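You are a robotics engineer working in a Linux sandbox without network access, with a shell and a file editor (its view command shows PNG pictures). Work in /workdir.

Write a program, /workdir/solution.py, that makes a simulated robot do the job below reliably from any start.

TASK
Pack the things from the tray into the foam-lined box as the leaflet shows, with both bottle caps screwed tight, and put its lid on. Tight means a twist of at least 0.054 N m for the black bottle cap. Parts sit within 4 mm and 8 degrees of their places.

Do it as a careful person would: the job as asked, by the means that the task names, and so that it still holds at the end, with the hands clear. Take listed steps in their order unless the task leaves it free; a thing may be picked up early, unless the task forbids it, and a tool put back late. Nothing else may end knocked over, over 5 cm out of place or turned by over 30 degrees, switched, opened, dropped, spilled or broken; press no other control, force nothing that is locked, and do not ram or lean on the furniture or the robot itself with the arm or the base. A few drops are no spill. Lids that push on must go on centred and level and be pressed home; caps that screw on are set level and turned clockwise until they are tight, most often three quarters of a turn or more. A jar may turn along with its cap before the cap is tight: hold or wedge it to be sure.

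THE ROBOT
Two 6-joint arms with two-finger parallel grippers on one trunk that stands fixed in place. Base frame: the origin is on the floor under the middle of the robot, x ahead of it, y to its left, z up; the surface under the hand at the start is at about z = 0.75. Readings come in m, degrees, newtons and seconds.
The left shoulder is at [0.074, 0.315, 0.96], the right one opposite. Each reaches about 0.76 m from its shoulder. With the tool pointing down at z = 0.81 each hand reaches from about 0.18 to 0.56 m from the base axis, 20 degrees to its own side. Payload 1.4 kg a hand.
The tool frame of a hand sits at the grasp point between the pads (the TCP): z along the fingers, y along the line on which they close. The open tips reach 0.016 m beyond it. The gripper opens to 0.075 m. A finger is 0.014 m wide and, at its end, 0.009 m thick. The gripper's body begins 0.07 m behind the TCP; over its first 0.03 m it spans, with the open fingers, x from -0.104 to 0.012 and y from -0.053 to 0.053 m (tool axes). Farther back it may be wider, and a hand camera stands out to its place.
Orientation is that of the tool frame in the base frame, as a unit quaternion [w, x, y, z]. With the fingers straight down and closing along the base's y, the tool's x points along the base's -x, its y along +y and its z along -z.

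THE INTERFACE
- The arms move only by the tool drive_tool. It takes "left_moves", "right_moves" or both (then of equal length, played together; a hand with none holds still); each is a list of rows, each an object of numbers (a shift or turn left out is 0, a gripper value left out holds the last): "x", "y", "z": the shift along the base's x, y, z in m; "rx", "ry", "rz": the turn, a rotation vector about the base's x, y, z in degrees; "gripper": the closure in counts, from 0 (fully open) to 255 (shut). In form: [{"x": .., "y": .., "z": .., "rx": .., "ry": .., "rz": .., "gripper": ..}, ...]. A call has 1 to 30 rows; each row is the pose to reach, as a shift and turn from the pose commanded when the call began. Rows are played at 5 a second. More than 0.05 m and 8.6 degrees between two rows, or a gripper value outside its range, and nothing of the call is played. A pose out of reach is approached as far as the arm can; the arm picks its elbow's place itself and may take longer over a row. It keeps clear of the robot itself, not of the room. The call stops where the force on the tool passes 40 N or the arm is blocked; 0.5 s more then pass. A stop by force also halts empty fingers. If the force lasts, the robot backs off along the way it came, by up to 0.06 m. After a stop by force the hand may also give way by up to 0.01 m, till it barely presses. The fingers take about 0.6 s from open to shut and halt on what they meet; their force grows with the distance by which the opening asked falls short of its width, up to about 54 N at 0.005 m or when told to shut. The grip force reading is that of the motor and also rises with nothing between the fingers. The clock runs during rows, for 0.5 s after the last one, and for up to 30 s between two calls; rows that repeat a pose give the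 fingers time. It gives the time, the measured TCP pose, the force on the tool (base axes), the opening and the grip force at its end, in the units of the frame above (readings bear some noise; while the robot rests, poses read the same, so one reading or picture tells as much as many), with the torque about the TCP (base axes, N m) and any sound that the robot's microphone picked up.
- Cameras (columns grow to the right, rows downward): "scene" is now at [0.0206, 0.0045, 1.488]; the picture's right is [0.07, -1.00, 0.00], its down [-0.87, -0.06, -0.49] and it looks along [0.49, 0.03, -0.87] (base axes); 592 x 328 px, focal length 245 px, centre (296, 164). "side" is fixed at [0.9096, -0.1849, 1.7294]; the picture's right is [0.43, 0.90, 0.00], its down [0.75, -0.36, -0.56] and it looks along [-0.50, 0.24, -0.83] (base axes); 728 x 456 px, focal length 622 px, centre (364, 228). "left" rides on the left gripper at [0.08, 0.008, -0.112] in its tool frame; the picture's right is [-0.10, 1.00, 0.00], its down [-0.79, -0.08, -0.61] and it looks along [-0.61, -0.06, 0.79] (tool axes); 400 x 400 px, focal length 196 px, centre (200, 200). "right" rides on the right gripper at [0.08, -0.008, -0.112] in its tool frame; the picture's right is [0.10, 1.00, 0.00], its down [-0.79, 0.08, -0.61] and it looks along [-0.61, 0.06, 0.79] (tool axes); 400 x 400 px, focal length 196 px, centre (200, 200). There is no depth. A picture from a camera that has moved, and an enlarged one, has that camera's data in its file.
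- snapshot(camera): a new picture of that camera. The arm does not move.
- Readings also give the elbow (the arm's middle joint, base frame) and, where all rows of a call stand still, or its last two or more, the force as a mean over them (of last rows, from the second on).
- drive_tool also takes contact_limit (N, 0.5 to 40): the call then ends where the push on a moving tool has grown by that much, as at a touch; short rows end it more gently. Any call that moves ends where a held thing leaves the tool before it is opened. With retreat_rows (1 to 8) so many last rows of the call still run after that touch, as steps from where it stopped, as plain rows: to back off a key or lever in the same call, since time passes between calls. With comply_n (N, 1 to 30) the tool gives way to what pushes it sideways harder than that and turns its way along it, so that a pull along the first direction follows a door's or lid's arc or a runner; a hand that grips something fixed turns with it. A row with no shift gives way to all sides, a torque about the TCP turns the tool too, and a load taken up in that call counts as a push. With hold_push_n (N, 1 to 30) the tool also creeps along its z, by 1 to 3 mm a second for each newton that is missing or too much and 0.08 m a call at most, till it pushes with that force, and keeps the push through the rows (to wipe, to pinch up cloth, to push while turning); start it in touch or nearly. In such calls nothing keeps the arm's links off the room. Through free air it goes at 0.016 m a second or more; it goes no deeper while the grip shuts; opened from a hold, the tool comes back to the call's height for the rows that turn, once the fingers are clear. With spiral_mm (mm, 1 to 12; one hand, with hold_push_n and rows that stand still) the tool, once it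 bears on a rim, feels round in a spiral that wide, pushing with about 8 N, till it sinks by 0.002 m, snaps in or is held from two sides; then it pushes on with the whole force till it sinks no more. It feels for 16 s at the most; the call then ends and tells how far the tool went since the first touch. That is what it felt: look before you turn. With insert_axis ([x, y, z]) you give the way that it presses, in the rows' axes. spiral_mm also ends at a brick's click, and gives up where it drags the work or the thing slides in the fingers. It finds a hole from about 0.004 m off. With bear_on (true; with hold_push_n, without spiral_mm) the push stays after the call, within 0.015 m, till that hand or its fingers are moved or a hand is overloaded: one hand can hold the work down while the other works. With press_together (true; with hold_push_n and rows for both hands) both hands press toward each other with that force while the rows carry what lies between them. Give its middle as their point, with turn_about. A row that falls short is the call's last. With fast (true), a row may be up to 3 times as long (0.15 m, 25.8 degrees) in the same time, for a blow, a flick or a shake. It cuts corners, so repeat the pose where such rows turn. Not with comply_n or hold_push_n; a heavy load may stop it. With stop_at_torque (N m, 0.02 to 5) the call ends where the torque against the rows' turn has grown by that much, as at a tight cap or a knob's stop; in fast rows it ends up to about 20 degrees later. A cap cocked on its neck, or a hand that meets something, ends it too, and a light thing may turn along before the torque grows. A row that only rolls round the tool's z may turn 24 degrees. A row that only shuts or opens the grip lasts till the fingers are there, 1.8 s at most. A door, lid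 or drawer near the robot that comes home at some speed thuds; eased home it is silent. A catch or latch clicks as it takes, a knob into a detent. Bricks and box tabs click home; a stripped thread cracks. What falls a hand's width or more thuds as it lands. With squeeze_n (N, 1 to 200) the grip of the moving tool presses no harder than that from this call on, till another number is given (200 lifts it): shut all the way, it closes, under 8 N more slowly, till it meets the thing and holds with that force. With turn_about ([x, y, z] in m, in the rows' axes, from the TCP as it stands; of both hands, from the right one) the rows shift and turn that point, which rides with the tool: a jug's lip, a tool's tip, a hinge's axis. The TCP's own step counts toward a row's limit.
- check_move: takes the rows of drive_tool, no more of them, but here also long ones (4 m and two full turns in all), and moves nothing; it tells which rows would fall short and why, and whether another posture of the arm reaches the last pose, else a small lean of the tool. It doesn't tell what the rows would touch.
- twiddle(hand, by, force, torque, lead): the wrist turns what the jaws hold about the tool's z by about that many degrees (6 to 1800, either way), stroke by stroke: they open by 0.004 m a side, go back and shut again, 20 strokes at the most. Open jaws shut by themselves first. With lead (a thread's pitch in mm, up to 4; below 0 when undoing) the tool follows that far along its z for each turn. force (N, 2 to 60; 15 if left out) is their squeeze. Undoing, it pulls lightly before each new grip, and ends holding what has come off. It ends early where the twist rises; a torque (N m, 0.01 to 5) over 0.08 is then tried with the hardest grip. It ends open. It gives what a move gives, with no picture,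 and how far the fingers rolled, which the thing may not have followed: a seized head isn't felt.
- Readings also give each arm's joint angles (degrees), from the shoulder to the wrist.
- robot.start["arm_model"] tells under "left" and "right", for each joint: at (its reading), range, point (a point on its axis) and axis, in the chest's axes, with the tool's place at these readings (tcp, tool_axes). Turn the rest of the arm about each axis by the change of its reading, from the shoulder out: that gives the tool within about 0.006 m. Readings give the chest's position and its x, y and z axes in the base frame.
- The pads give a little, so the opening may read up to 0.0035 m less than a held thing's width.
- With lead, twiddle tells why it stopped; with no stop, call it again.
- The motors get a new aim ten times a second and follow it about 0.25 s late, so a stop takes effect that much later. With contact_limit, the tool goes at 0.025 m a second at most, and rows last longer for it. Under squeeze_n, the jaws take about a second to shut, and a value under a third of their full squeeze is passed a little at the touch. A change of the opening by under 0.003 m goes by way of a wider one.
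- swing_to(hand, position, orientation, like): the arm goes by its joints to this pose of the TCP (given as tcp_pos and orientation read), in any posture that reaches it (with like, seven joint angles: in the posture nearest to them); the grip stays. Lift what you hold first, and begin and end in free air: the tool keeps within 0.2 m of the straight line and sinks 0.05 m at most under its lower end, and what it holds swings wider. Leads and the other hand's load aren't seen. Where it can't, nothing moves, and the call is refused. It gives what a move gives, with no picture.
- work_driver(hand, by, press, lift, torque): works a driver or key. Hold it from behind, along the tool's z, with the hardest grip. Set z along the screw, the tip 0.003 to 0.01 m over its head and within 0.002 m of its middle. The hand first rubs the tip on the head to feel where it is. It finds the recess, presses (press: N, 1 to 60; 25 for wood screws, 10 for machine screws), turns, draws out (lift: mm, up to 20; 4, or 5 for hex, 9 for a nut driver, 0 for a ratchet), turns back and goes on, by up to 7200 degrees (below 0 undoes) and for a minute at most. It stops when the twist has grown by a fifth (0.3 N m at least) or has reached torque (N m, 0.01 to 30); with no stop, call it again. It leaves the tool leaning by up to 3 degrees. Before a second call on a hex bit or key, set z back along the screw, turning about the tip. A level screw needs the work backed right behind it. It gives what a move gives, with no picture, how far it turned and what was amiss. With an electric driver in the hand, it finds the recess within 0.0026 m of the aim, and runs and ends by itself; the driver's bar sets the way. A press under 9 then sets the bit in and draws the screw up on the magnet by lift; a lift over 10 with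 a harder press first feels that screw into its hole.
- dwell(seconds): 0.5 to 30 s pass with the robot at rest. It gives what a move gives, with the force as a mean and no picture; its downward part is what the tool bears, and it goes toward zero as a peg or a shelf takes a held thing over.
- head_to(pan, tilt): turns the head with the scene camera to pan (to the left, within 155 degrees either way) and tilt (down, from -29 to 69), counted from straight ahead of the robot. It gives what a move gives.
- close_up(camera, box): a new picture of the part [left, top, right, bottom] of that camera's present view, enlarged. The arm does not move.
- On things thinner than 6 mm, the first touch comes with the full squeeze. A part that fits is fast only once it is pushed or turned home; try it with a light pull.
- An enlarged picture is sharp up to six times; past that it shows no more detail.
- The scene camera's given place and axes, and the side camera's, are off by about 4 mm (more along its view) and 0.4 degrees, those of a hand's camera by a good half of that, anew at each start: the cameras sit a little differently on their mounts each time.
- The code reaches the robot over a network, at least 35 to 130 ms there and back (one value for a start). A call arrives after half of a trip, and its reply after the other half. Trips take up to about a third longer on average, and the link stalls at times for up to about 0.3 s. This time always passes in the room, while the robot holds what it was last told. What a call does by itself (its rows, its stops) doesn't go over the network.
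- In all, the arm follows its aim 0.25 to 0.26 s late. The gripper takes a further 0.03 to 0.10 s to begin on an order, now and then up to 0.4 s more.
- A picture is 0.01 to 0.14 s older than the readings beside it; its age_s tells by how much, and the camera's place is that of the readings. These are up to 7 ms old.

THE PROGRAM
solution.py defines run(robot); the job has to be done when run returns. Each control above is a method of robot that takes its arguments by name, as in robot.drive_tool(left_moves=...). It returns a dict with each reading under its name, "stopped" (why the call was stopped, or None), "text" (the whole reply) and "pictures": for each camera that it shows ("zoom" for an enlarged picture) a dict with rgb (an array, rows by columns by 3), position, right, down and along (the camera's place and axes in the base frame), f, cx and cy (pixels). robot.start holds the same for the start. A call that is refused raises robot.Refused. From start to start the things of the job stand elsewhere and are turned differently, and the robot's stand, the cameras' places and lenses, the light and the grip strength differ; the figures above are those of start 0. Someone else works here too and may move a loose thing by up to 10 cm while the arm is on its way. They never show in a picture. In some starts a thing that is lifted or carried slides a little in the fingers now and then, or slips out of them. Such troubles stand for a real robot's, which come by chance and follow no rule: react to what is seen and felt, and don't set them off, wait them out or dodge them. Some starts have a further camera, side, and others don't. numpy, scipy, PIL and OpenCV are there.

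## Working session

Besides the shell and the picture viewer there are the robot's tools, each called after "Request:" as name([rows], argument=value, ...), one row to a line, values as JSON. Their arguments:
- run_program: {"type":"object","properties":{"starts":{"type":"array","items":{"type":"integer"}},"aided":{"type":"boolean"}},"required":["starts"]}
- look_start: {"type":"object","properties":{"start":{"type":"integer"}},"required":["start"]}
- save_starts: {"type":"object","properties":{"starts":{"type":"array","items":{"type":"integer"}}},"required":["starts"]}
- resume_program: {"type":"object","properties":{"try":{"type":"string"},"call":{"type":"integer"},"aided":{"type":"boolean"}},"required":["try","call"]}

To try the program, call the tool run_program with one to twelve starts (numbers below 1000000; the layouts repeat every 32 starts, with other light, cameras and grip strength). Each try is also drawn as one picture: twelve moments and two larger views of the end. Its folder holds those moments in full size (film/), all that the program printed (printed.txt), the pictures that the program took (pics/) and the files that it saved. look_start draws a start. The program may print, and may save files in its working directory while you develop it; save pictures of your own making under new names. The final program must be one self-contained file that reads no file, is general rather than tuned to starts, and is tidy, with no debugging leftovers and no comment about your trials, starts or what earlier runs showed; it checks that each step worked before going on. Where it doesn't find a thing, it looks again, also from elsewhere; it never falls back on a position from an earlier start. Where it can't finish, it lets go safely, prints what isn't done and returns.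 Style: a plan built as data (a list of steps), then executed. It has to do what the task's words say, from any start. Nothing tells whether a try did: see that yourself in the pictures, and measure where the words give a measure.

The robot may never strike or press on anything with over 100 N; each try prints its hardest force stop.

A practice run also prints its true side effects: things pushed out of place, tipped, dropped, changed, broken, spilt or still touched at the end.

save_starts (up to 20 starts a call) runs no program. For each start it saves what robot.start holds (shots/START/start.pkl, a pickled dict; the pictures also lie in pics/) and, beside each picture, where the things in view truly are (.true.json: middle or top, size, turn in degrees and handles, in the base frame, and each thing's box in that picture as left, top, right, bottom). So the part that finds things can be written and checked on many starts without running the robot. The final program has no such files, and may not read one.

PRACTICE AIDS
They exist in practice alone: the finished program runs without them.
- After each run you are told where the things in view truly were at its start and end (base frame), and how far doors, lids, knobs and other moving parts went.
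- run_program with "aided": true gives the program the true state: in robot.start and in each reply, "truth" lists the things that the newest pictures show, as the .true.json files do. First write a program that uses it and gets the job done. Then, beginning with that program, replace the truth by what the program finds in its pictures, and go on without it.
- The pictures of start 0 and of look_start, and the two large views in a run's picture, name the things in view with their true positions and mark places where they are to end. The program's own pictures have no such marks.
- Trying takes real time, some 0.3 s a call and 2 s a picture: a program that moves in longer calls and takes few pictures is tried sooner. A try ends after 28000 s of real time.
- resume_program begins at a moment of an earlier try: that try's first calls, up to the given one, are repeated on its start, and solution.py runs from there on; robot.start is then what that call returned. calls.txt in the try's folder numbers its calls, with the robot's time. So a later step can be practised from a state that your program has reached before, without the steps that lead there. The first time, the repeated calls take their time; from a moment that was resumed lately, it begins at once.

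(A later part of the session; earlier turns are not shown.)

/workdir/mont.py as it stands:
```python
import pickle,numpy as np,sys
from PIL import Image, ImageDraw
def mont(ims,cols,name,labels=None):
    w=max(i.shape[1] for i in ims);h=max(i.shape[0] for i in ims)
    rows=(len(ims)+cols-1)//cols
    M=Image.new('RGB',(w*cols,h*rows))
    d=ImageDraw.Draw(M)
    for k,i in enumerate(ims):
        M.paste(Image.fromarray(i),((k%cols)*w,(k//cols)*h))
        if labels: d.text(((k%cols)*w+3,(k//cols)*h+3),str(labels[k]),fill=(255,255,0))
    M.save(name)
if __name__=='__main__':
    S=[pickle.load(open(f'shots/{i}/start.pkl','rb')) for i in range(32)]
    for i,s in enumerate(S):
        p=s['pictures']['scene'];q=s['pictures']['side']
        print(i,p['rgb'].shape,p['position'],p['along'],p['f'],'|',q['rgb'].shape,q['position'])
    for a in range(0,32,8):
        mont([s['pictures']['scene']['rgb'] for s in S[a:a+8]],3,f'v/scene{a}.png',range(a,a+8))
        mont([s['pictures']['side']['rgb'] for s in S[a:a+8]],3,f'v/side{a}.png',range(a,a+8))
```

```bash
cd /workdir; ls runs/004_start7 runs/004_start7/*/; cat runs/004_start7/calls.txt; head -60 runs/004_start7/printed.txt
```

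```text
runs/004_start7:
calls.txt
film
film.png
pics
printed.txt
solution.py

runs/004_start7/film/:
00_0s.png
01_0s.png
02_0s.png
03_0s.png
04_0s.png
05_0s.png
06_3s.png
07_3s.png
08_3s.png
09_3s.png
10_3s.png
11_3s.png

runs/004_start7/pics/:
000_left.json
000_left.png
000_right.json
000_right.png
000_scene.json
000_scene.png
000_side.json
000_side.png
002_side.json
002_side.png
003_zoom.json
003_zoom.png
004_zoom.json
004_zoom.png
005_zoom.json
005_zoom.png
006_zoom.json
006_zoom.png
007_zoom.json
007_zoom.png
008_zoom.json
008_zoom.png
009_zoom.json
009_zoom.png
010_zoom.json
010_zoom.png
011_zoom.json
011_zoom.png
012_zoom.json
012_zoom.png
013_zoom.json
013_zoom.png
014_zoom.json
014_zoom.png
015_zoom.json
015_zoom.png
016_zoom.json
016_zoom.png
017_zoom.json
017_zoom.png
018_zoom.json
018_zoom.png
019_zoom.json
019_zoom.png
020_zoom.json
020_zoom.png
1 1.4 s drive_tool
2 1.4 s snapshot
3 1.5 s close_up
4 1.6 s close_up
5 1.7 s close_up
6 1.7 s close_up
7 1.8 s close_up
8 1.9 s close_up
9 1.9 s close_up
10 2.0 s close_up
11 2.0 s close_up
12 2.1 s close_up
13 2.2 s close_up
14 2.2 s close_up
15 2.3 s close_up
16 2.4 s close_up
17 2.4 s close_up
18 2.5 s close_up
19 2.5 s close_up
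20 2.6 s close_up
t: 1.4
left_tcp_pos: [0.2444, 0.4842, 0.9716]
left_orientation: [-0.003, 0.003, 1.0, 0.004]
left_ft_force: [-0.8, 0.1, 0.1]
left_ft_torque: [-0.01, -0.02, 0.0]
left_opening: 0.0749
left_finger_force: 0.0
left_joint angles: [-38.5, 4.7, 0.0, 101.7, 73.7, 90.6, -38.8]
left_elbow: [0.0912, 0.3271, 1.2228]
right_tcp_pos: [0.2598, -0.2257, 1.0343]
right_orientation: [0.001, -0.001, 1.0, 0.0]
right_ft_force: [1.6, 0.8, 0.6]
right_ft_torque: [0.01, -0.02, -0.02]
right_opening: 0.0752
right_finger_force: 0.0
right_joint angles: [17.0, -2.7, 0.0, 94.8, 87.8, 90.0, 16.9]
right_elbow: [0.0662, -0.2962, 1.2253]
right hand out of reach, approached as far as the arm can: row 4 (row 4: joint 4 at its end (1 is at the shoulder); short by 0.02 m and 0.0 degrees)
right joints allow a turn about the tool's z of: [40.0, -80.0]
chest position: [-0.0, -0.0, 0.9601]
chest axes: [[1.0, 0.0, 0.0], [0.0, 1.0, 0.0], [0.0, 0.0, 1.0]]
dict_keys([])
taken
5.07 times; it has an f, cx and cy of its own {'zoom': ((456, 728, 3), 3173.9, 358.9, 1053.9)}
5.07 times; it has an f, cx and cy of its own {'zoom': ((456, 728, 3), 3173.9, -299.7, 1053.9)}
5.07 times; it has an f, cx and cy of its own {'zoom': ((456, 728, 3), 3173.9, 358.9, 648.5)}
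5.07 times; it has an f, cx and cy of its own {'zoom': ((456, 728, 3), 3173.9, -299.7, 648.5)}
2.68 times; it has an f, cx and cy of its own {'zoom': ((456, 728, 3), 1680.3, 173.6, 557.9)}
3.26 times; it has an f, cx and cy of its own {'zoom': ((456, 728, 3), 2040.4, 246.7, 123.8)}
1.98 times; it has an f, cx and cy of its own {'zoom': ((456, 728, 3), 1242.0, 669.3, 253.8)}
9.12 times; it has an f, cx and cy of its own {'zoom': ((456, 728, 3), 5713.0, 605.7, 1669.0)}
9.12 times; it has an f, cx and cy of its own {'zoom': ((456, 728, 3), 5713.0, 12.9, 1669.0)}
9.12 times; it has an f, cx and cy of its own {'zoom': ((456, 728, 3), 5713.0, -534.3, 1714.6)}
9.12 times; it has an f, cx and cy of its own {'zoom': ((456, 728, 3), 5713.0, -1127.1, 1714.6)}
9.12 times; it has an f, cx and cy of its own {'zoom': ((456, 728, 3), 5713.0, 605.7, 1240.3)}
9.12 times; it has an f, cx and cy of its own {'zoom': ((456, 728, 3), 5713.0, 12.9, 1240.3)}
9.12 times; it has an f, cx and cy of its own {'zoom': ((456, 728, 3), 5713.0, -534.3, 1240.3)}
9.12 times; it has an f, cx and cy of its own {'zoom': ((456, 728, 3), 5713.0, -1081.5, 1240.3)}
9.12 times; it has an f, cx and cy of its own {'zoom': ((456, 728, 3), 5713.0, 605.7, 848.2)}
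9.12 times; it has an f, cx and cy of its own {'zoom': ((456, 728, 3), 5713.0, 12.9, 848.2)}
8.09 times; it has an f, cx and cy of its own {'zoom': ((456, 728, 3), 5067.1, -614.8, 778.0)}
```

```bash
cd /workdir; python3 -c "
from mont import *
L=lambda n:np.array(Image.open(f'runs/004_start7/pics/{n:03d}_zoom.png').convert('RGB'))
mont([L(i) for i in range(10,16)],2,'v/a.png')
mont([L(i) for i in range(16,21)]+[L(7)],2,'v/b.png')
mont([L(i) for i in (8,9)],2,'v/c.png')
"
```

```text
(no output)
```

View /workdir/v/a.png

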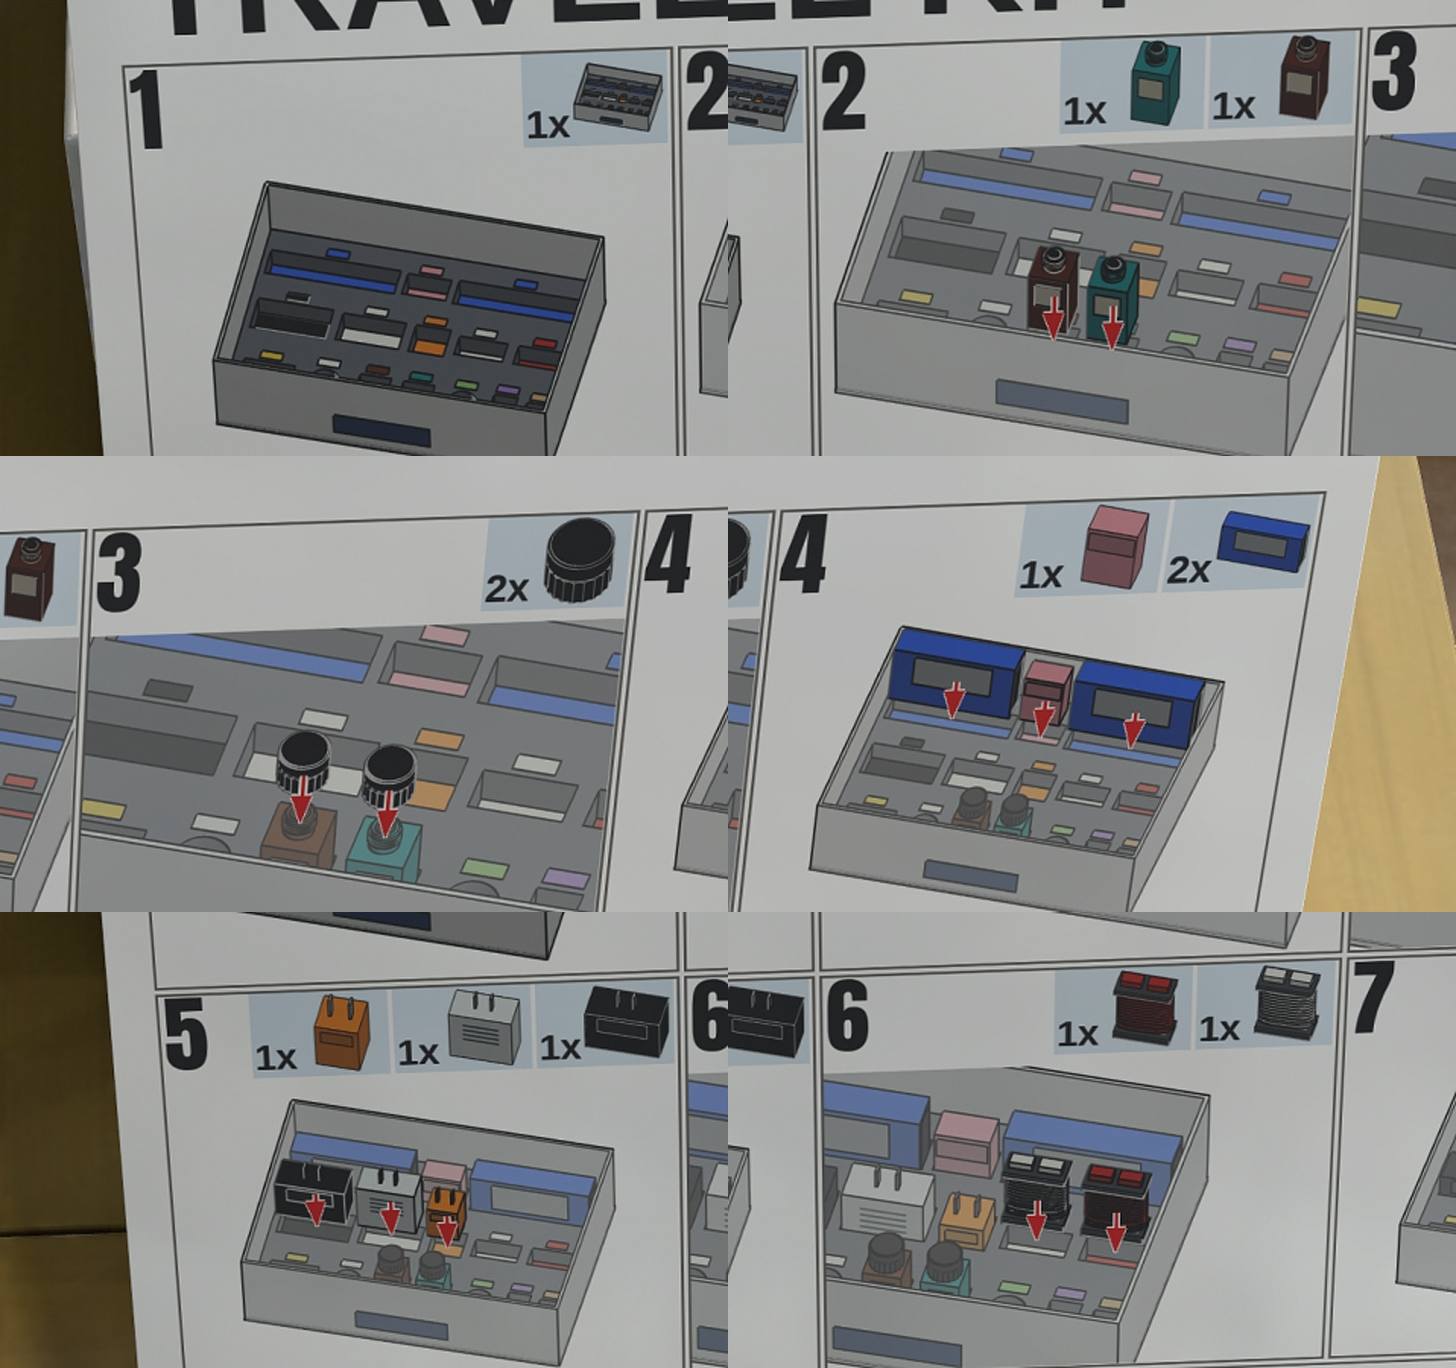

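View /workdir/v/b.png

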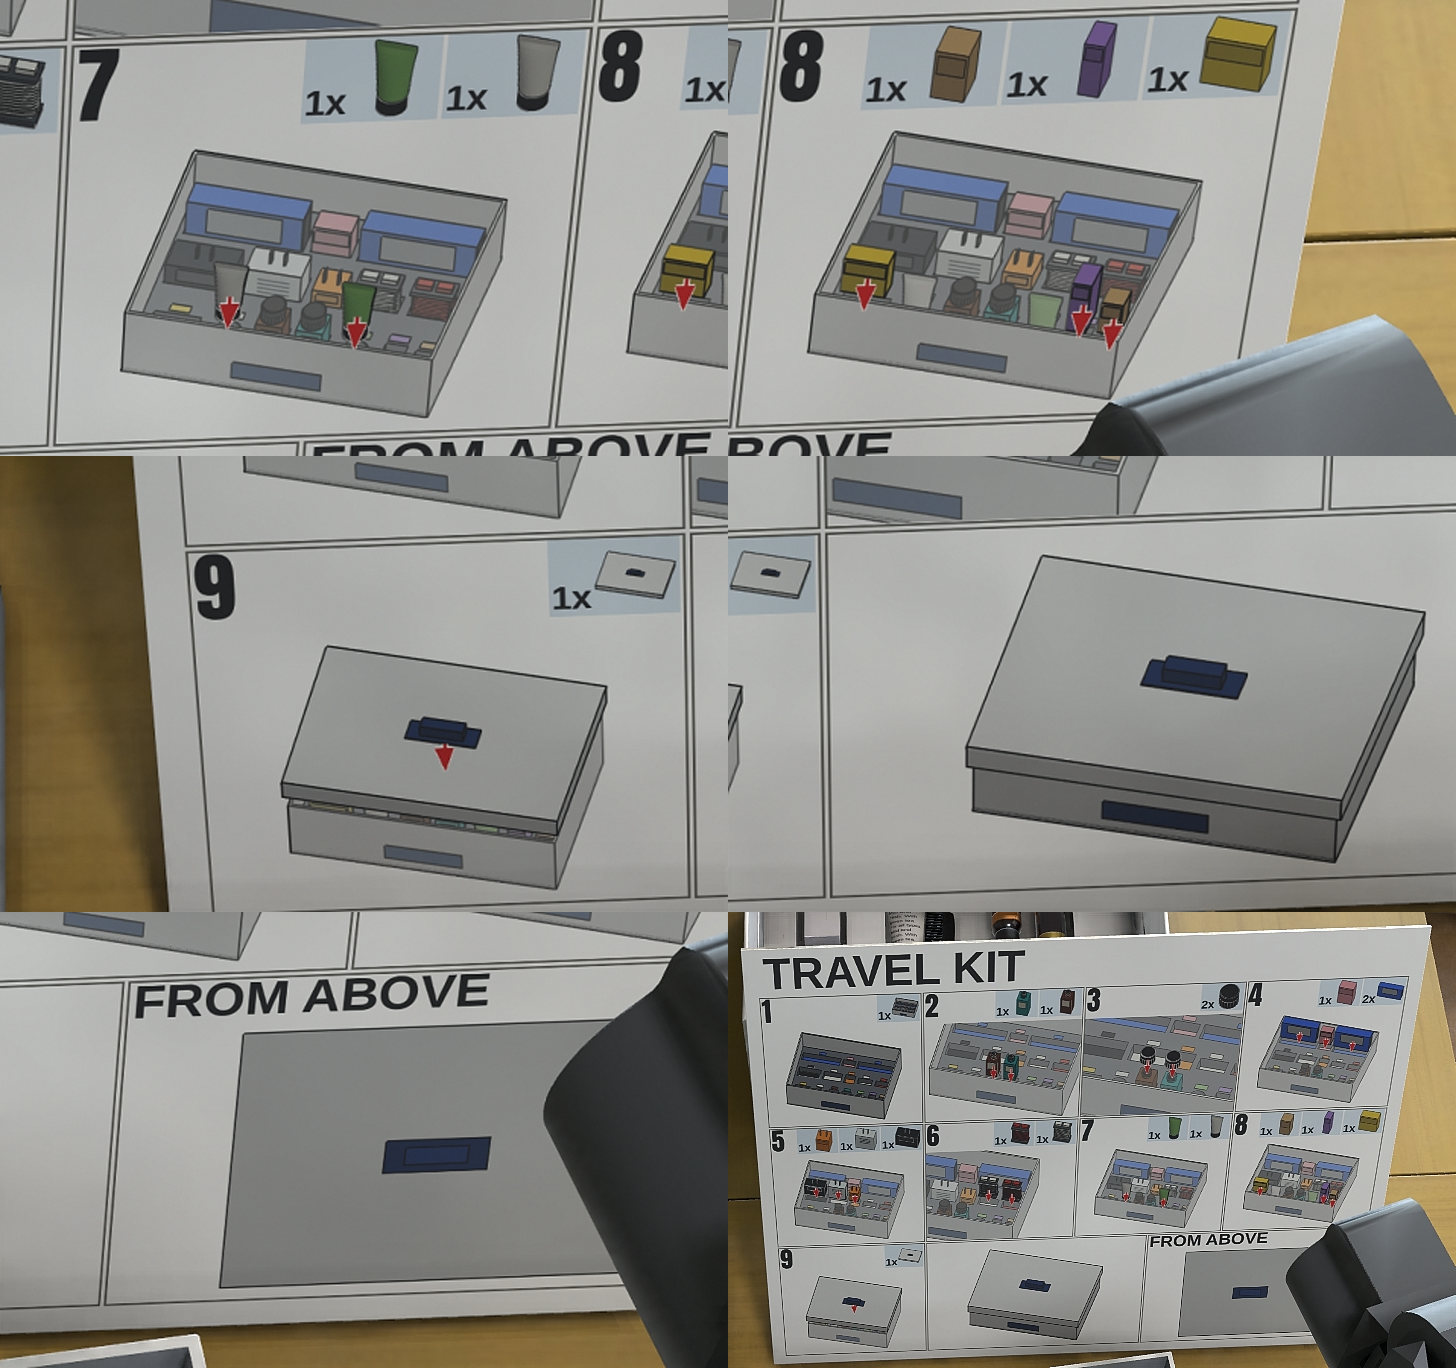

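View /workdir/v/c.png

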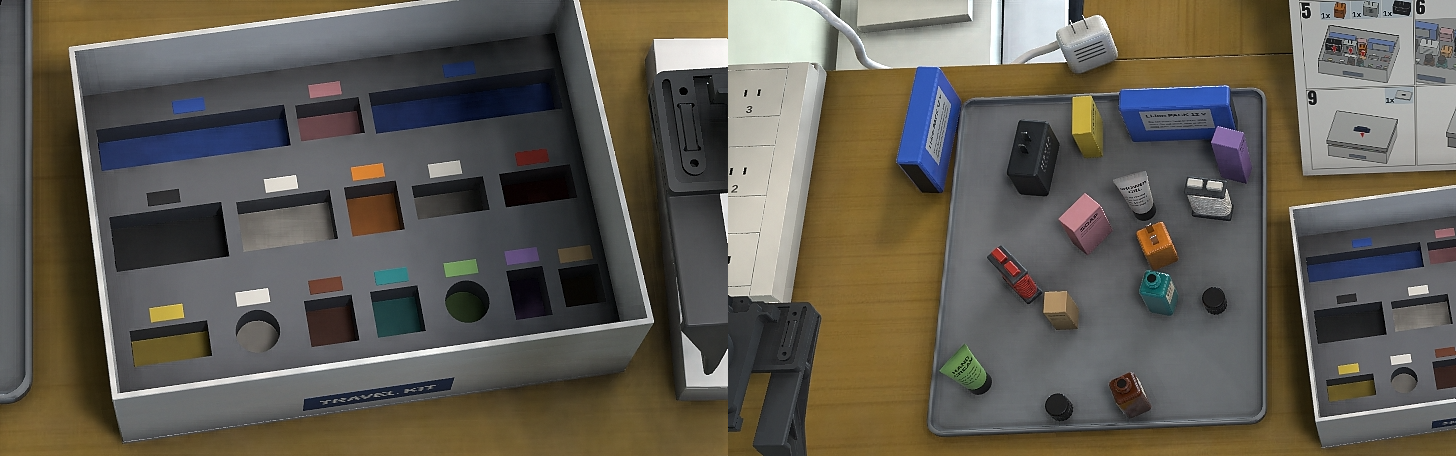

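```bash
cd /workdir; cat > truth.py <<'E'
import json,glob
def truth(i):
    T={}
    for f in glob.glob(f'/workdir/shots/{i}/pics/*.true.json'):
        for t in json.load(open(f))['things']:
            T[(t['name'],tuple(t['centre']))]=t
    return [t for k,t in sorted(T.items())]
E
python3 -c "
from truth import *
import numpy as np
allp=[]
for i in range(32):
    T=truth(i)
    b=[t for t in T if 'box' in t['name']][0]
    print('==',i,'box',b['centre'][:2],b['yaw'], 'y range',min(t['centre'][1] for t in T if t is not b),max(t['centre'][1] for t in T if t is not b),'x',min(t['centre'][0] for t in T if t is not b),max(t['centre'][0] for t in T if t is not b))
    for t in T:
        if t is b: continue
        if t['tilt'] or t['foot_top_z'][0]!=0.754 or set(t)-{'name','centre','size','yaw','tilt','foot_top_z','box'}: print('    ',*[b for a,b in t.items() if a!='box'])
"
```

```text
== 0 box [0.38, 0.036] -90.0 y range 0.235 0.549 x 0.295 0.652
     black travel adaptor [0.499, 0.549, 0.781] [0.06, 0.03, 0.062] 159.0 0 [0.75, 0.812]
     white mat heater [0.652, 0.357, 0.786] [0.05, 0.027, 0.072] -157.0 0 [0.75, 0.822]
== 1 box [0.375, -0.053] -84.0 y range 0.135 0.492 x 0.35 0.66
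     blue travel battery [0.519, 0.492, 0.783] [0.103, 0.023, 0.066] 7.0 0 [0.75, 0.816]
     white cable reel [0.66, 0.195, 0.78] [0.038, 0.018, 0.06] 118.0 0 [0.75, 0.81]
== 2 box [0.477, -0.111] -89.0 y range 0.115 0.346 x 0.41 0.766
     white mat heater [0.766, 0.169, 0.786] [0.05, 0.027, 0.072] -51.0 0 [0.75, 0.822]
== 3 box [0.433, -0.152] -90.0 y range 0.032 0.394 x 0.348 0.695
     black travel adaptor [0.558, 0.394, 0.781] [0.06, 0.03, 0.062] 164.0 0 [0.75, 0.812]
     blue travel battery [0.695, 0.138, 0.783] [0.103, 0.023, 0.066] -79.0 0 [0.75, 0.816]
== 4 box [0.404, -0.108] -89.0 y range 0.094 0.299 x 0.367 0.704
     blue travel battery [0.704, 0.18, 0.783] [0.103, 0.023, 0.066] -76.0 0 [0.75, 0.816]
== 5 box [0.493, -0.15] -95.0 y range 0.037 0.284 x 0.41 0.787
     white mat heater [0.787, 0.105, 0.786] [0.05, 0.027, 0.072] 162.0 0 [0.75, 0.822]
== 6 box [0.359, -0.034] -104.0 y range 0.207 0.511 x 0.327 0.698
     blue travel battery [0.511, 0.511, 0.761] [0.103, 0.023, 0.066] -178.0 90 [0.75, 0.773]
     white cable reel [0.698, 0.255, 0.78] [0.038, 0.018, 0.06] -129.0 0 [0.75, 0.81]
== 7 box [0.413, -0.06] -84.0 y range 0.144 0.433 x 0.348 0.71
     blue travel battery [0.618, 0.433, 0.783] [0.103, 0.023, 0.066] -5.0 0 [0.75, 0.816]
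     white mat heater [0.71, 0.29, 0.786] [0.05, 0.027, 0.072] -68.0 0 [0.75, 0.822]
== 8 box [0.384, 0.053] -88.0 y range 0.226 0.565 x 0.305 0.669
     blue travel battery [0.571, 0.565, 0.783] [0.103, 0.023, 0.066] 8.0 0 [0.75, 0.816]
     white cable reel [0.669, 0.226, 0.78] [0.038, 0.018, 0.06] -10.0 0 [0.75, 0.81]
     white mat heater [0.656, 0.321, 0.786] [0.05, 0.027, 0.072] -88.0 0 [0.75, 0.822]
== 9 box [0.365, -0.093] -89.0 y range 0.092 0.345 x 0.297 0.658
     white mat heater [0.658, 0.112, 0.786] [0.05, 0.027, 0.072] -163.0 0 [0.75, 0.822]
== 10 box [0.373, -0.149] -89.0 y range 0.033 0.382 x 0.306 0.66
     black travel adaptor [0.487, 0.382, 0.781] [0.06, 0.03, 0.062] -130.0 0 [0.75, 0.812]
     white cable reel [0.66, 0.082, 0.78] [0.038, 0.018, 0.06] 30.0 0 [0.75, 0.81]
== 11 box [0.439, -0.205] 93.0 y range 0.07 0.275 x 0.352 0.711
     white mat heater [0.711, 0.131, 0.786] [0.05, 0.027, 0.072] 94.0 0 [0.75, 0.822]
== 12 box [0.318, -0.098] -92.0 y range 0.079 0.307 x 0.245 0.613
     white mat heater [0.613, 0.166, 0.786] [0.05, 0.027, 0.072] -32.0 0 [0.75, 0.822]
== 13 box [0.389, -0.054] -95.0 y range 0.151 0.367 x 0.32 0.664
     blue travel battery [0.663, 0.155, 0.783] [0.103, 0.023, 0.066] -88.0 0 [0.75, 0.816]
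     white cable reel [0.664, 0.266, 0.78] [0.038, 0.018, 0.06] 57.0 0 [0.75, 0.81]
== 14 box [0.314, -0.059] -93.0 y range 0.131 0.432 x 0.267 0.616
     blue travel battery [0.454, 0.432, 0.783] [0.103, 0.023, 0.066] 177.0 0 [0.75, 0.816]
     blue travel battery [0.616, 0.154, 0.783] [0.103, 0.023, 0.066] -101.0 0 [0.75, 0.816]
== 15 box [0.362, -0.046] -94.0 y range 0.145 0.365 x 0.334 0.659
     blue travel battery [0.659, 0.211, 0.783] [0.103, 0.023, 0.066] 105.0 0 [0.75, 0.816]
== 16 box [0.416, 0.057] -90.0 y range 0.234 0.563 x 0.354 0.75
     black travel adaptor [0.563, 0.563, 0.781] [0.06, 0.03, 0.062] -26.0 0 [0.75, 0.812]
     white cable reel [0.75, 0.284, 0.78] [0.038, 0.018, 0.06] 34.0 0 [0.75, 0.81]
== 17 box [0.351, -0.06] -89.0 y range 0.147 0.481 x 0.275 0.615
     black travel adaptor [0.51, 0.481, 0.781] [0.06, 0.03, 0.062] -1.0 0 [0.75, 0.812]
     white cable reel [0.595, 0.147, 0.78] [0.038, 0.018, 0.06] -174.0 0 [0.75, 0.81]
     white mat heater [0.615, 0.265, 0.786] [0.05, 0.027, 0.072] -170.0 0 [0.75, 0.822]
== 18 box [0.386, -0.059] -94.0 y range 0.145 0.472 x 0.317 0.652
     blue travel battery [0.558, 0.472, 0.783] [0.103, 0.023, 0.066] 10.0 0 [0.75, 0.816]
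     white cable reel [0.652, 0.161, 0.78] [0.038, 0.018, 0.06] 124.0 0 [0.75, 0.81]
== 19 box [0.417, -0.065] -81.0 y range 0.132 0.469 x 0.372 0.712
     black travel adaptor [0.606, 0.469, 0.781] [0.06, 0.03, 0.062] -16.0 0 [0.75, 0.812]
     blue travel battery [0.695, 0.329, 0.783] [0.103, 0.023, 0.066] -85.0 0 [0.75, 0.816]
     white cable reel [0.712, 0.241, 0.78] [0.038, 0.018, 0.06] 106.0 0 [0.75, 0.81]
== 20 box [0.46, -0.008] -91.0 y range 0.175 0.545 x 0.391 0.766
     black travel adaptor [0.6, 0.545, 0.781] [0.06, 0.03, 0.062] 105.0 0 [0.75, 0.812]
     white cable reel [0.753, 0.175, 0.78] [0.038, 0.018, 0.06] -75.0 0 [0.75, 0.81]
     white mat heater [0.766, 0.303, 0.786] [0.05, 0.027, 0.072] -64.0 0 [0.75, 0.822]
== 21 box [0.337, -0.001] -91.0 y range 0.215 0.43 x 0.248 0.523
== 22 box [0.354, 0.008] -90.0 y range 0.199 0.415 x 0.26 0.604
     white mat heater [0.604, 0.221, 0.786] [0.05, 0.027, 0.072] -75.0 0 [0.75, 0.822]
== 23 box [0.359, -0.059] -83.0 y range 0.168 0.463 x 0.331 0.66
     blue travel battery [0.532, 0.463, 0.783] [0.103, 0.023, 0.066] -159.0 0 [0.75, 0.816]
     white cable reel [0.66, 0.234, 0.78] [0.038, 0.018, 0.06] -44.0 0 [0.75, 0.81]
== 24 box [0.452, 0.04] -91.0 y range 0.241 0.465 x 0.367 0.707
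     blue travel battery [0.707, 0.288, 0.783] [0.103, 0.023, 0.066] -97.0 0 [0.75, 0.816]
== 25 box [0.38, -0.067] -88.0 y range 0.131 0.376 x 0.317 0.634
     blue travel battery [0.628, 0.376, 0.783] [0.103, 0.023, 0.066] 92.0 0 [0.75, 0.816]
     white cable reel [0.634, 0.273, 0.78] [0.038, 0.018, 0.06] -75.0 0 [0.75, 0.81]
== 26 box [0.318, -0.116] -93.0 y range 0.097 0.345 x 0.267 0.606
     white mat heater [0.606, 0.199, 0.786] [0.05, 0.027, 0.072] -135.0 0 [0.75, 0.822]
== 27 box [0.416, -0.107] -82.0 y range 0.13 0.411 x 0.351 0.642
     black travel adaptor [0.591, 0.411, 0.781] [0.06, 0.03, 0.062] -3.0 0 [0.75, 0.812]
== 28 box [0.414, 0.05] -88.0 y range 0.27 0.573 x 0.345 0.719
     black travel adaptor [0.615, 0.573, 0.781] [0.06, 0.03, 0.062] 99.0 0 [0.75, 0.812]
     white mat heater [0.719, 0.292, 0.786] [0.05, 0.027, 0.072] 49.0 0 [0.75, 0.822]
== 29 box [0.441, -0.084] 95.0 y range 0.133 0.488 x 0.442 0.705
     black travel adaptor [0.621, 0.488, 0.781] [0.06, 0.03, 0.062] -159.0 0 [0.75, 0.812]
     blue travel battery [0.692, 0.148, 0.783] [0.103, 0.023, 0.066] 96.0 0 [0.75, 0.816]
     white cable reel [0.705, 0.242, 0.78] [0.038, 0.018, 0.06] -112.0 0 [0.75, 0.81]
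== 30 box [0.458, -0.047] -92.0 y range 0.148 0.4 x 0.396 0.77
     blue travel battery [0.759, 0.284, 0.783] [0.103, 0.023, 0.066] 123.0 0 [0.75, 0.816]
     white cable reel [0.77, 0.171, 0.78] [0.038, 0.018, 0.06] -1.0 0 [0.75, 0.81]
== 31 box [0.37, -0.114] -89.0 y range 0.082 0.41 x 0.294 0.573
     blue travel battery [0.502, 0.41, 0.783] [0.103, 0.023, 0.066] -161.0 0 [0.75, 0.816]
```

View /workdir/v/scene8.png

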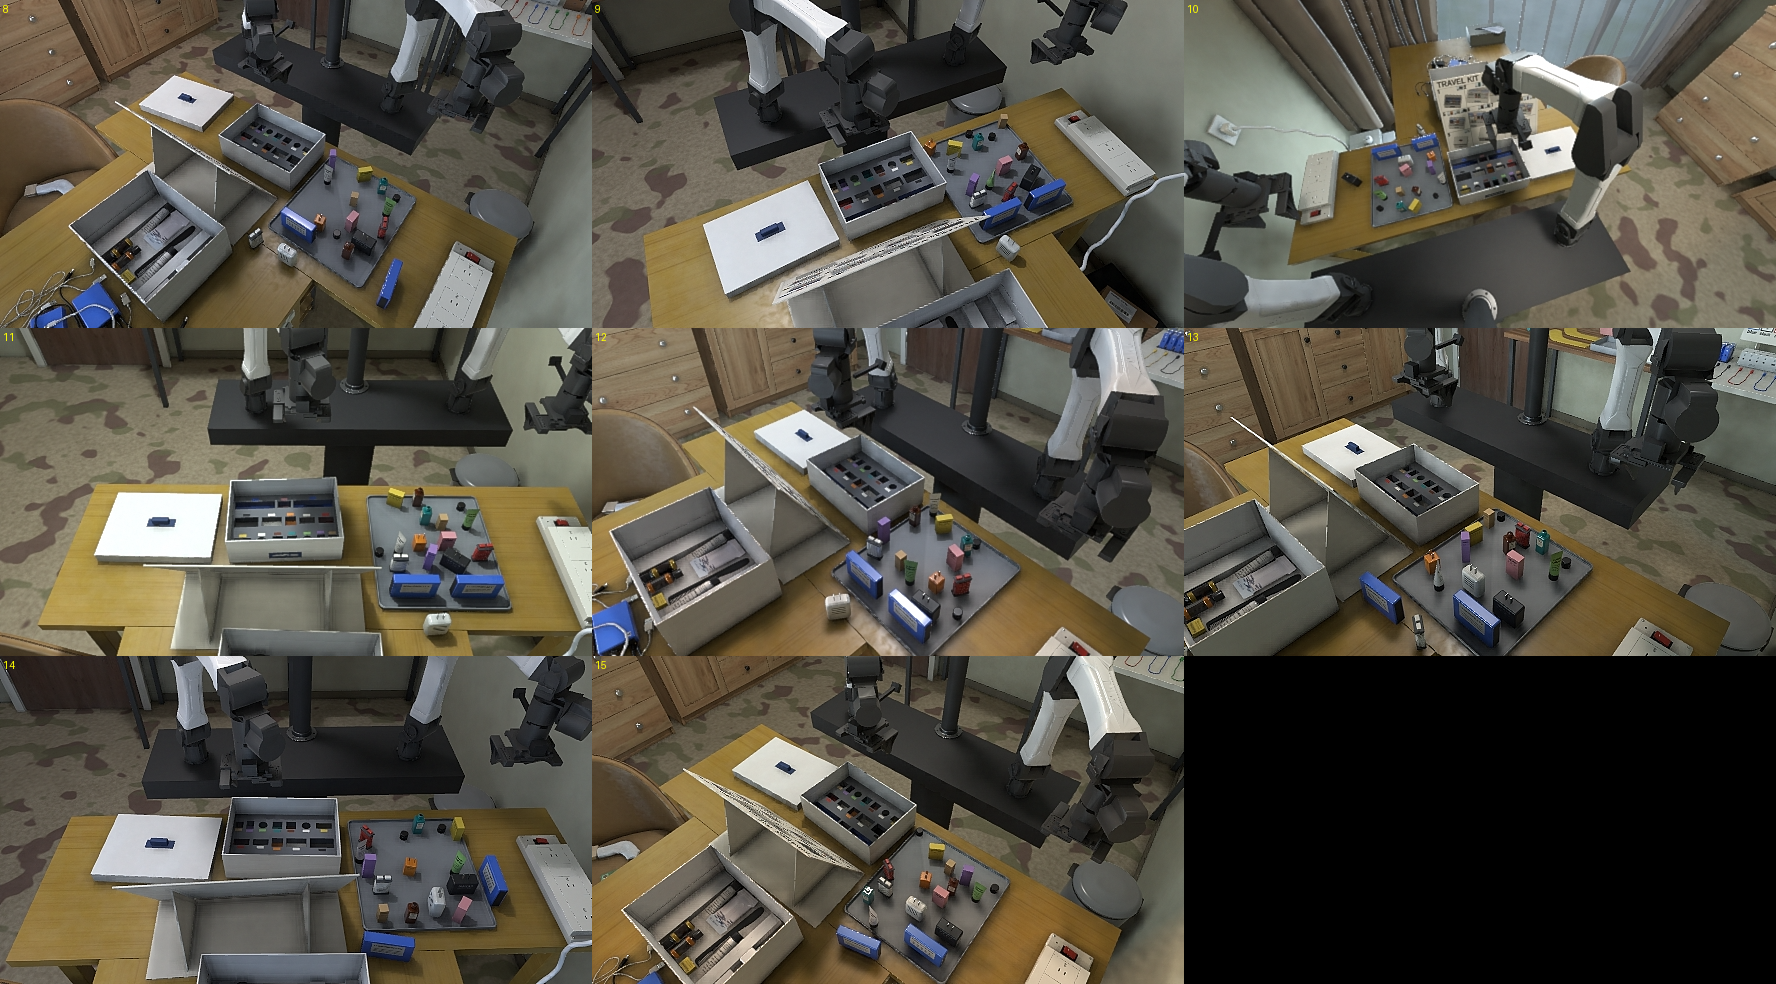

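```bash
cd /workdir; cat > k0.py <<'E'
import pickle,numpy as np
from scipy.spatial.transform import Rotation as Ro
np.set_printoptions(precision=4,suppress=True,linewidth=200)
def fk(m,q):
    R=np.eye(3);t=np.zeros(3);P=[];A=[]
    for p,a,q0,qq in zip(m['point'],m['axis'],m['at'],q):
        p=np.array(p);a=np.array(a)
        P.append(R@p+t);A.append(R@a)
        if not a.any(): continue
        r=Ro.from_rotvec(a/np.linalg.norm(a)*np.radians(qq-q0)).as_matrix()
        t=R@(p-r@p)+t;R=R@r
    return np.array(P),np.array(A),R@m['tcp']+t,R@np.array(m['tool_axes']).T
for h in('left','right'):
    out=[]
    for i in range(32):
        s=pickle.load(open(f'shots/{i}/start.pkl','rb'))
        P,A,t,R=fk(s['arm_model'][h],[0,0,0,90,90,90,0])
        out.append(np.r_[P.ravel(),A.ravel(),t,R.ravel()])
        if i<0: print(np.array(s['arm_model'][h]['tcp'])+s['chest position']-s[h+'_tcp_pos'])
    out=np.array(out);print(h);print(np.c_[out.mean(0).reshape(-1,3),out.std(0).reshape(-1,3)])
    out=[]
    for i in range(32):
        s=pickle.load(open(f'shots/{i}/start.pkl','rb'))
        q=s[h+'_orientation'];R=Ro.from_quat(q[1:]+q[:1]).as_matrix();p=s['pictures'][h]
        out.append(np.r_[R.T@(p['position']-s[h+'_tcp_pos']),R.T@p['right'],R.T@p['down'],R.T@p['along']])
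    out=np.array(out);print(np.c_[out.mean(0).reshape(-1,3),out.std(0).reshape(-1,3)])
    print(out[:6,:3])
E
python3 k0.py
```

```text
left
[[ 0.06    0.3    -0.0409  0.      0.      0.    ]
 [ 0.08    0.3    -0.      0.      0.      0.    ]
 [ 0.08    0.3    -0.      0.      0.      0.    ]
 [ 0.08    0.3     0.264   0.      0.      0.    ]
 [ 0.325   0.3     0.324   0.      0.      0.    ]
 [ 0.3645  0.3     0.25    0.      0.      0.    ]
 [ 0.325   0.3     0.2147  0.      0.      0.    ]
 [ 0.      0.     -1.      0.      0.      0.    ]
 [-0.      1.      0.      0.0001  0.      0.    ]
 [ 0.      0.      0.      0.      0.      0.    ]
 [-0.      1.     -0.      0.0001  0.      0.    ]
 [-0.      1.     -0.      0.0001  0.      0.    ]
 [ 1.      0.     -0.      0.      0.0001  0.0001]
 [ 0.     -0.      1.      0.0001  0.      0.    ]
 [ 0.281   0.3     0.0837  0.      0.      0.    ]
 [-1.      0.     -0.      0.      0.0001  0.0001]
 [ 0.      1.      0.      0.0001  0.      0.    ]
 [-0.      0.     -1.      0.0001  0.      0.    ]]
[[ 0.0795  0.0078 -0.1121  0.0003  0.0004  0.0002]
 [-0.0982  0.9952  0.0001  0.0009  0.0001  0.001 ]
 [-0.7872 -0.0777 -0.6118  0.0009  0.001   0.0011]
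 [-0.6088 -0.0601  0.791   0.0011  0.0009  0.0009]]
[[ 0.0792  0.008  -0.1121]
 [ 0.0799  0.0081 -0.1121]
 [ 0.0795  0.0083 -0.1121]
 [ 0.0797  0.0074 -0.1123]
 [ 0.0793  0.0075 -0.1121]
 [ 0.0793  0.0076 -0.1121]]
right
[[ 0.06   -0.3    -0.0409  0.      0.      0.    ]
 [ 0.08   -0.3    -0.      0.      0.      0.    ]
 [ 0.08   -0.3    -0.      0.      0.      0.    ]
 [ 0.08   -0.3     0.264   0.      0.      0.    ]
 [ 0.325  -0.3     0.324   0.      0.      0.    ]
 [ 0.3645 -0.3     0.25    0.      0.      0.    ]
 [ 0.325  -0.3     0.2147  0.      0.      0.    ]
 [ 0.      0.      1.      0.      0.      0.    ]
 [-0.      1.      0.      0.      0.      0.    ]
 [ 0.      0.      0.      0.      0.      0.    ]
 [-0.      1.     -0.      0.      0.      0.    ]
 [-0.      1.     -0.      0.      0.      0.    ]
 [-1.     -0.     -0.      0.      0.      0.0001]
 [ 0.      0.     -1.      0.0001  0.0001  0.    ]
 [ 0.281  -0.3     0.0837  0.      0.      0.    ]
 [-1.     -0.      0.      0.      0.0001  0.0001]
 [-0.      1.      0.      0.0001  0.      0.0001]
 [-0.      0.     -1.      0.0001  0.0001  0.    ]]
[[ 0.0794 -0.0078 -0.1127  0.0006  0.0006  0.0002]
 [ 0.0969  0.9953  0.0002  0.001   0.0001  0.001 ]
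 [-0.7871  0.0767 -0.612   0.0009  0.0011  0.0011]
 [-0.6091  0.0592  0.7909  0.0011  0.0009  0.0009]]
[[ 0.0799 -0.0066 -0.1126]
 [ 0.0791 -0.0084 -0.1125]
 [ 0.0798 -0.0086 -0.1129]
 [ 0.0784 -0.0076 -0.1129]
 [ 0.079  -0.0071 -0.113 ]
 [ 0.0792 -0.0069 -0.1124]]
```

```bash
cd /workdir; cat > lib.py <<'E'
import numpy as np, pickle
from scipy.spatial.transform import Rotation as Ro
np.set_printoptions(precision=4,suppress=True,linewidth=200)
D=np.pi/180
def rv(v): return Ro.from_rotvec(v).as_matrix()
def logR(R): return Ro.from_matrix(R).as_rotvec()
def Rx(a): c,s=np.cos(a),np.sin(a); return np.array([[1,0,0],[0,c,-s],[0,s,c]])
def Ry(a): c,s=np.cos(a),np.sin(a); return np.array([[c,0,s],[0,1,0],[-s,0,c]])
def Rz(a): c,s=np.cos(a),np.sin(a); return np.array([[c,-s,0],[s,c,0],[0,0,1]])
DOWN=np.diag([-1.,1,-1])
BASE={'left':np.array([.06,.3,.96]),'right':np.array([.06,-.3,.96])}
LO=np.array([-148,-88,-88,-178,-88,-118])*D; HI=np.array([148,118,85,-2,88,118])*D
def canon(h,q):
    s=1 if h=='left' else -1
    return np.array([-s*q[0],q[1],q[3]-90,q[4]-90,s*(q[5]-90),s*q[6]])*D
def fkall(h,a):
    R1=Rz(a[0]);p1=BASE[h];p2=p1+R1@[.02,0,0];R2=R1@Ry(a[1]);p3=p2+R2@[0,0,.264];R3=R2@Ry(a[2])
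    p4=p3+R3@[.245,0,.06];R4=R3@Ry(a[3]);p5=p4+R4@[0,0,-.074];R5=R4@Rx(a[4]);R6=R5@Rz(a[5])
    p=p5+R6@[-.044,0,-.1663]
    return p,R6@DOWN,np.array([p1,p2,p3,p4,p5,p5]),np.array([R1[:,2],R2[:,1],R3[:,1],R4[:,1],R5[:,0],R6[:,2]])
def fk(h,a): return fkall(h,a)[:2]
L2=np.hypot(.245,.06);F0=np.arctan2(.245,.06)
def ik(h,p,R):
    W=p-R@[.044,0,.1663]-BASE[h]
    a1=np.arctan2(W[1],W[0]);M=Rz(-a1)@R@DOWN
    a5=-np.arcsin(np.clip(M[1,2],-1,1));b=np.arctan2(M[0,2],M[2,2]);a6=np.arctan2(M[1,0],M[1,1])
    r=np.hypot(W[0],W[1])-.02+.074*np.sin(b);z=W[2]+.074*np.cos(b)
    d=np.hypot(r,z);c=(d*d-.264**2-L2**2)/(2*.264*L2)
    if c>1: return None
    e=np.arccos(max(c,-1));a2=np.arctan2(r,z)-np.arctan2(L2*np.sin(e),.264+L2*np.cos(e));a3=e-F0
    a=np.array([a1,a2,a3,b-a2-a3,a5,a6])
    return a
def ok(a,m=0): return a is not None and (a>LO+m*D).all() and (a<HI-m*D).all()
def quatR(q): return Ro.from_quat(list(q[1:])+[q[0]]).as_matrix()
def tool(yaw=0,tilt=0): return Rz(yaw*D)@Ry(-tilt*D)@DOWN
def camR(p): return np.c_[p['right'],p['down'],p['along']]
class Arm:
    def __init__(s,robot,h):
        s.r=robot;s.h=h;s.upd(robot.start);s.cp=s.p.copy();s.cR=s.R.copy()
    def upd(s,r):
        h=s.h;s.last=r;s.p=np.array(r[h+'_tcp_pos']);s.R=quatR(r[h+'_orientation']);s.a=canon(h,r[h+'_joint angles']);s.f=np.array(r[h+'_ft_force']);s.open=r[h+'_opening']
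    def play(s,poses,grip=None,**k):
        for i in range(0,len(poses),30):
            rows=[]
            for p,R in poses[i:i+30]:
                d=p-s.cp;v=logR(R@s.cR.T)/D
                row=dict(zip(['x','y','z','rx','ry','rz'],map(float,[*d,*v])))
                if grip is not None: row['gripper']=grip
                rows.append(row)
            r=s.r.drive_tool(**{s.h+'_moves':rows},**k);s.cp,s.cR=p,R;s.upd(r)
            if r['stopped'] or 'out of reach' in r['text']: print('STOP',r['stopped'],[l for l in r['text'].split('\n') if 'reach' in l]); s.cp,s.cR=s.p.copy(),s.R.copy();break
        return r
    def line(s,p,R=None,step=.03,ang=7,hold=0,**k):
        p=np.array(p,float);R=s.cR if R is None else R
        v=logR(R@s.cR.T);n=int(max(1,np.ceil(np.linalg.norm(p-s.cp)/step),np.ceil(np.linalg.norm(v)/D/ang)))
        return s.play([(s.cp+(p-s.cp)*i/n,rv(v*i/n)@s.cR) for i in range(1,n+1)]+[(p,R)]*hold,**k)
    def jmove(s,p,R,**k):
        a0=ik(s.h,s.cp,s.cR);a1=ik(s.h,np.array(p,float),R);assert ok(a1),(p,a1)
        n=1
        while True:
            P=[fk(s.h,a0+(a1-a0)*i/n) for i in range(n+1)]
            if all(np.linalg.norm(u[0]-w[0])<.04 and np.linalg.norm(logR(u[1]@w[1].T))<8*D for u,w in zip(P,P[1:])):break
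            n+=1
        return s.play(P[1:],**k)
E
python3 -c "
from lib import *
for i in range(3):
    s=pickle.load(open(f'shots/{i}/start.pkl','rb'))
    for h in BASE:
        a=canon(h,s[h+'_joint angles']);p,R=fk(h,a);print(p-s[h+'_tcp_pos'],logR(R@quatR(s[h+'_orientation']).T)/D,(ik(h,p,R)-a)/D)
for k in range(3):
  a=np.random.uniform(LO,HI)*.5;print(ik('left',*fk('left',a))-a)
"
cat > solution.py <<'E'
import sys,time;sys.path.insert(0,'/workdir')
from lib import *
def run(robot):
    R=Arm(robot,'right');L=Arm(robot,'left');log=[]
    print([a for a in dir(robot) if not a.startswith('_')])
    def snap(A,tag,box=None):
        t=time.time()
        r=robot.snapshot(camera=A.h) if box is None else robot.close_up(camera=A.h,box=box)
        pic=list(r['pictures'].values())[0]
        log.append(dict(tag=tag,h=A.h,pic=pic,rd={k:v for k,v in A.last.items() if k!='pictures'},cp=A.cp,cR=A.cR))
        print(tag,'snap %.1fs'%(time.time()-t),list(r.keys())[:5],pic['age_s'],'err',(A.p-A.cp)*1000,logR(A.R@A.cR.T)/D,A.f)
    R.line([.3,-.35,1.0])
    for b in [(305,205,420,275),(400,200,515,270),(305,260,420,330),(400,255,515,325)]:
        robot.close_up(camera='side',box=list(b))
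    for p,yaw,tilt in [((.36,-.06,.95),0,0),((.36,-.06,.92),0,-20),((.36,-.06,.92),30,-10),((.40,-.06,.93),90,0),((.40,-.1,.93),90,15),((.42,-.06,.9),60,0),((.42,-.06,.9),-30,0),((.42,-.04,.9),-70,0),((.46,-.06,.9),0,10)]:
        if not ok(ik('right',np.array(p),tool(yaw,tilt)),1): print('no',p,yaw,tilt);continue
        t=time.time();r=R.jmove(p,tool(yaw,tilt));print('move %.1fs'%(time.time()-t),r['t'])
        snap(R,'box')
    R.jmove([.3,-.35,.98],tool(0,0))
    for g in (0,128,255):
        R.line(R.cp,grip=g);print(g,R.open);snap(R,'grip')
    for p,yaw,tilt in [((.36,.26,.92),0,0),((.46,.26,.92),0,0),((.36,.26,.92),0,-20),((.45,.26,.9),60,0)]:
        if not ok(ik('left',np.array(p),tool(yaw,tilt)),1): print('no',p,yaw,tilt);continue
        L.jmove(p,tool(yaw,tilt));snap(L,'tray')
    for p,yaw,tilt in [((.36,-.02,.93),-30,0),((.38,.0,.93),-90,0),((.42,-.05,.9),-90,20),((.38,0,.92),0,0)]:
        if not ok(ik('left',np.array(p),tool(yaw,tilt)),1): print('no',p,yaw,tilt);continue
        L.jmove(p,tool(yaw,tilt));snap(L,'box')
    pickle.dump(log,open('log.pkl','wb'))
E
```

```text
[-0.0003 -0.0002  0.0001] [ 0.0203  0.0524 -0.1145] [ 0. -0.  0. -0. -0. -0.]
[-0.0004  0.0002  0.0002] [-0.0613  0.0138 -0.0288] [ 0. -0.  0. -0. -0.  0.]
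[ 0.0001  0.0001 -0.0001] [ 0.0539 -0.0161 -0.0129] [ 0. -0.  0.  0.  0. -0.]
[0.0002 0.     0.0002] [ 0.0097 -0.0747 -0.0255] [ 0.  0.  0. -0.  0.  0.]
[-0.0007  0.0001  0.0001] [-0.0366  0.1288 -0.0239] [ 0.  0.  0. -0. -0.  0.]
[-0.0002 -0.      0.    ] [-0.0881  0.0751  0.014 ] [ 0. -0.  0.  0. -0.  0.]
[ 0. -0.  0. -0.  0.  0.]
[ 0. -0.  0. -0. -0.  0.]
[ 0.  0. -0. -0. -0.  0.]
```

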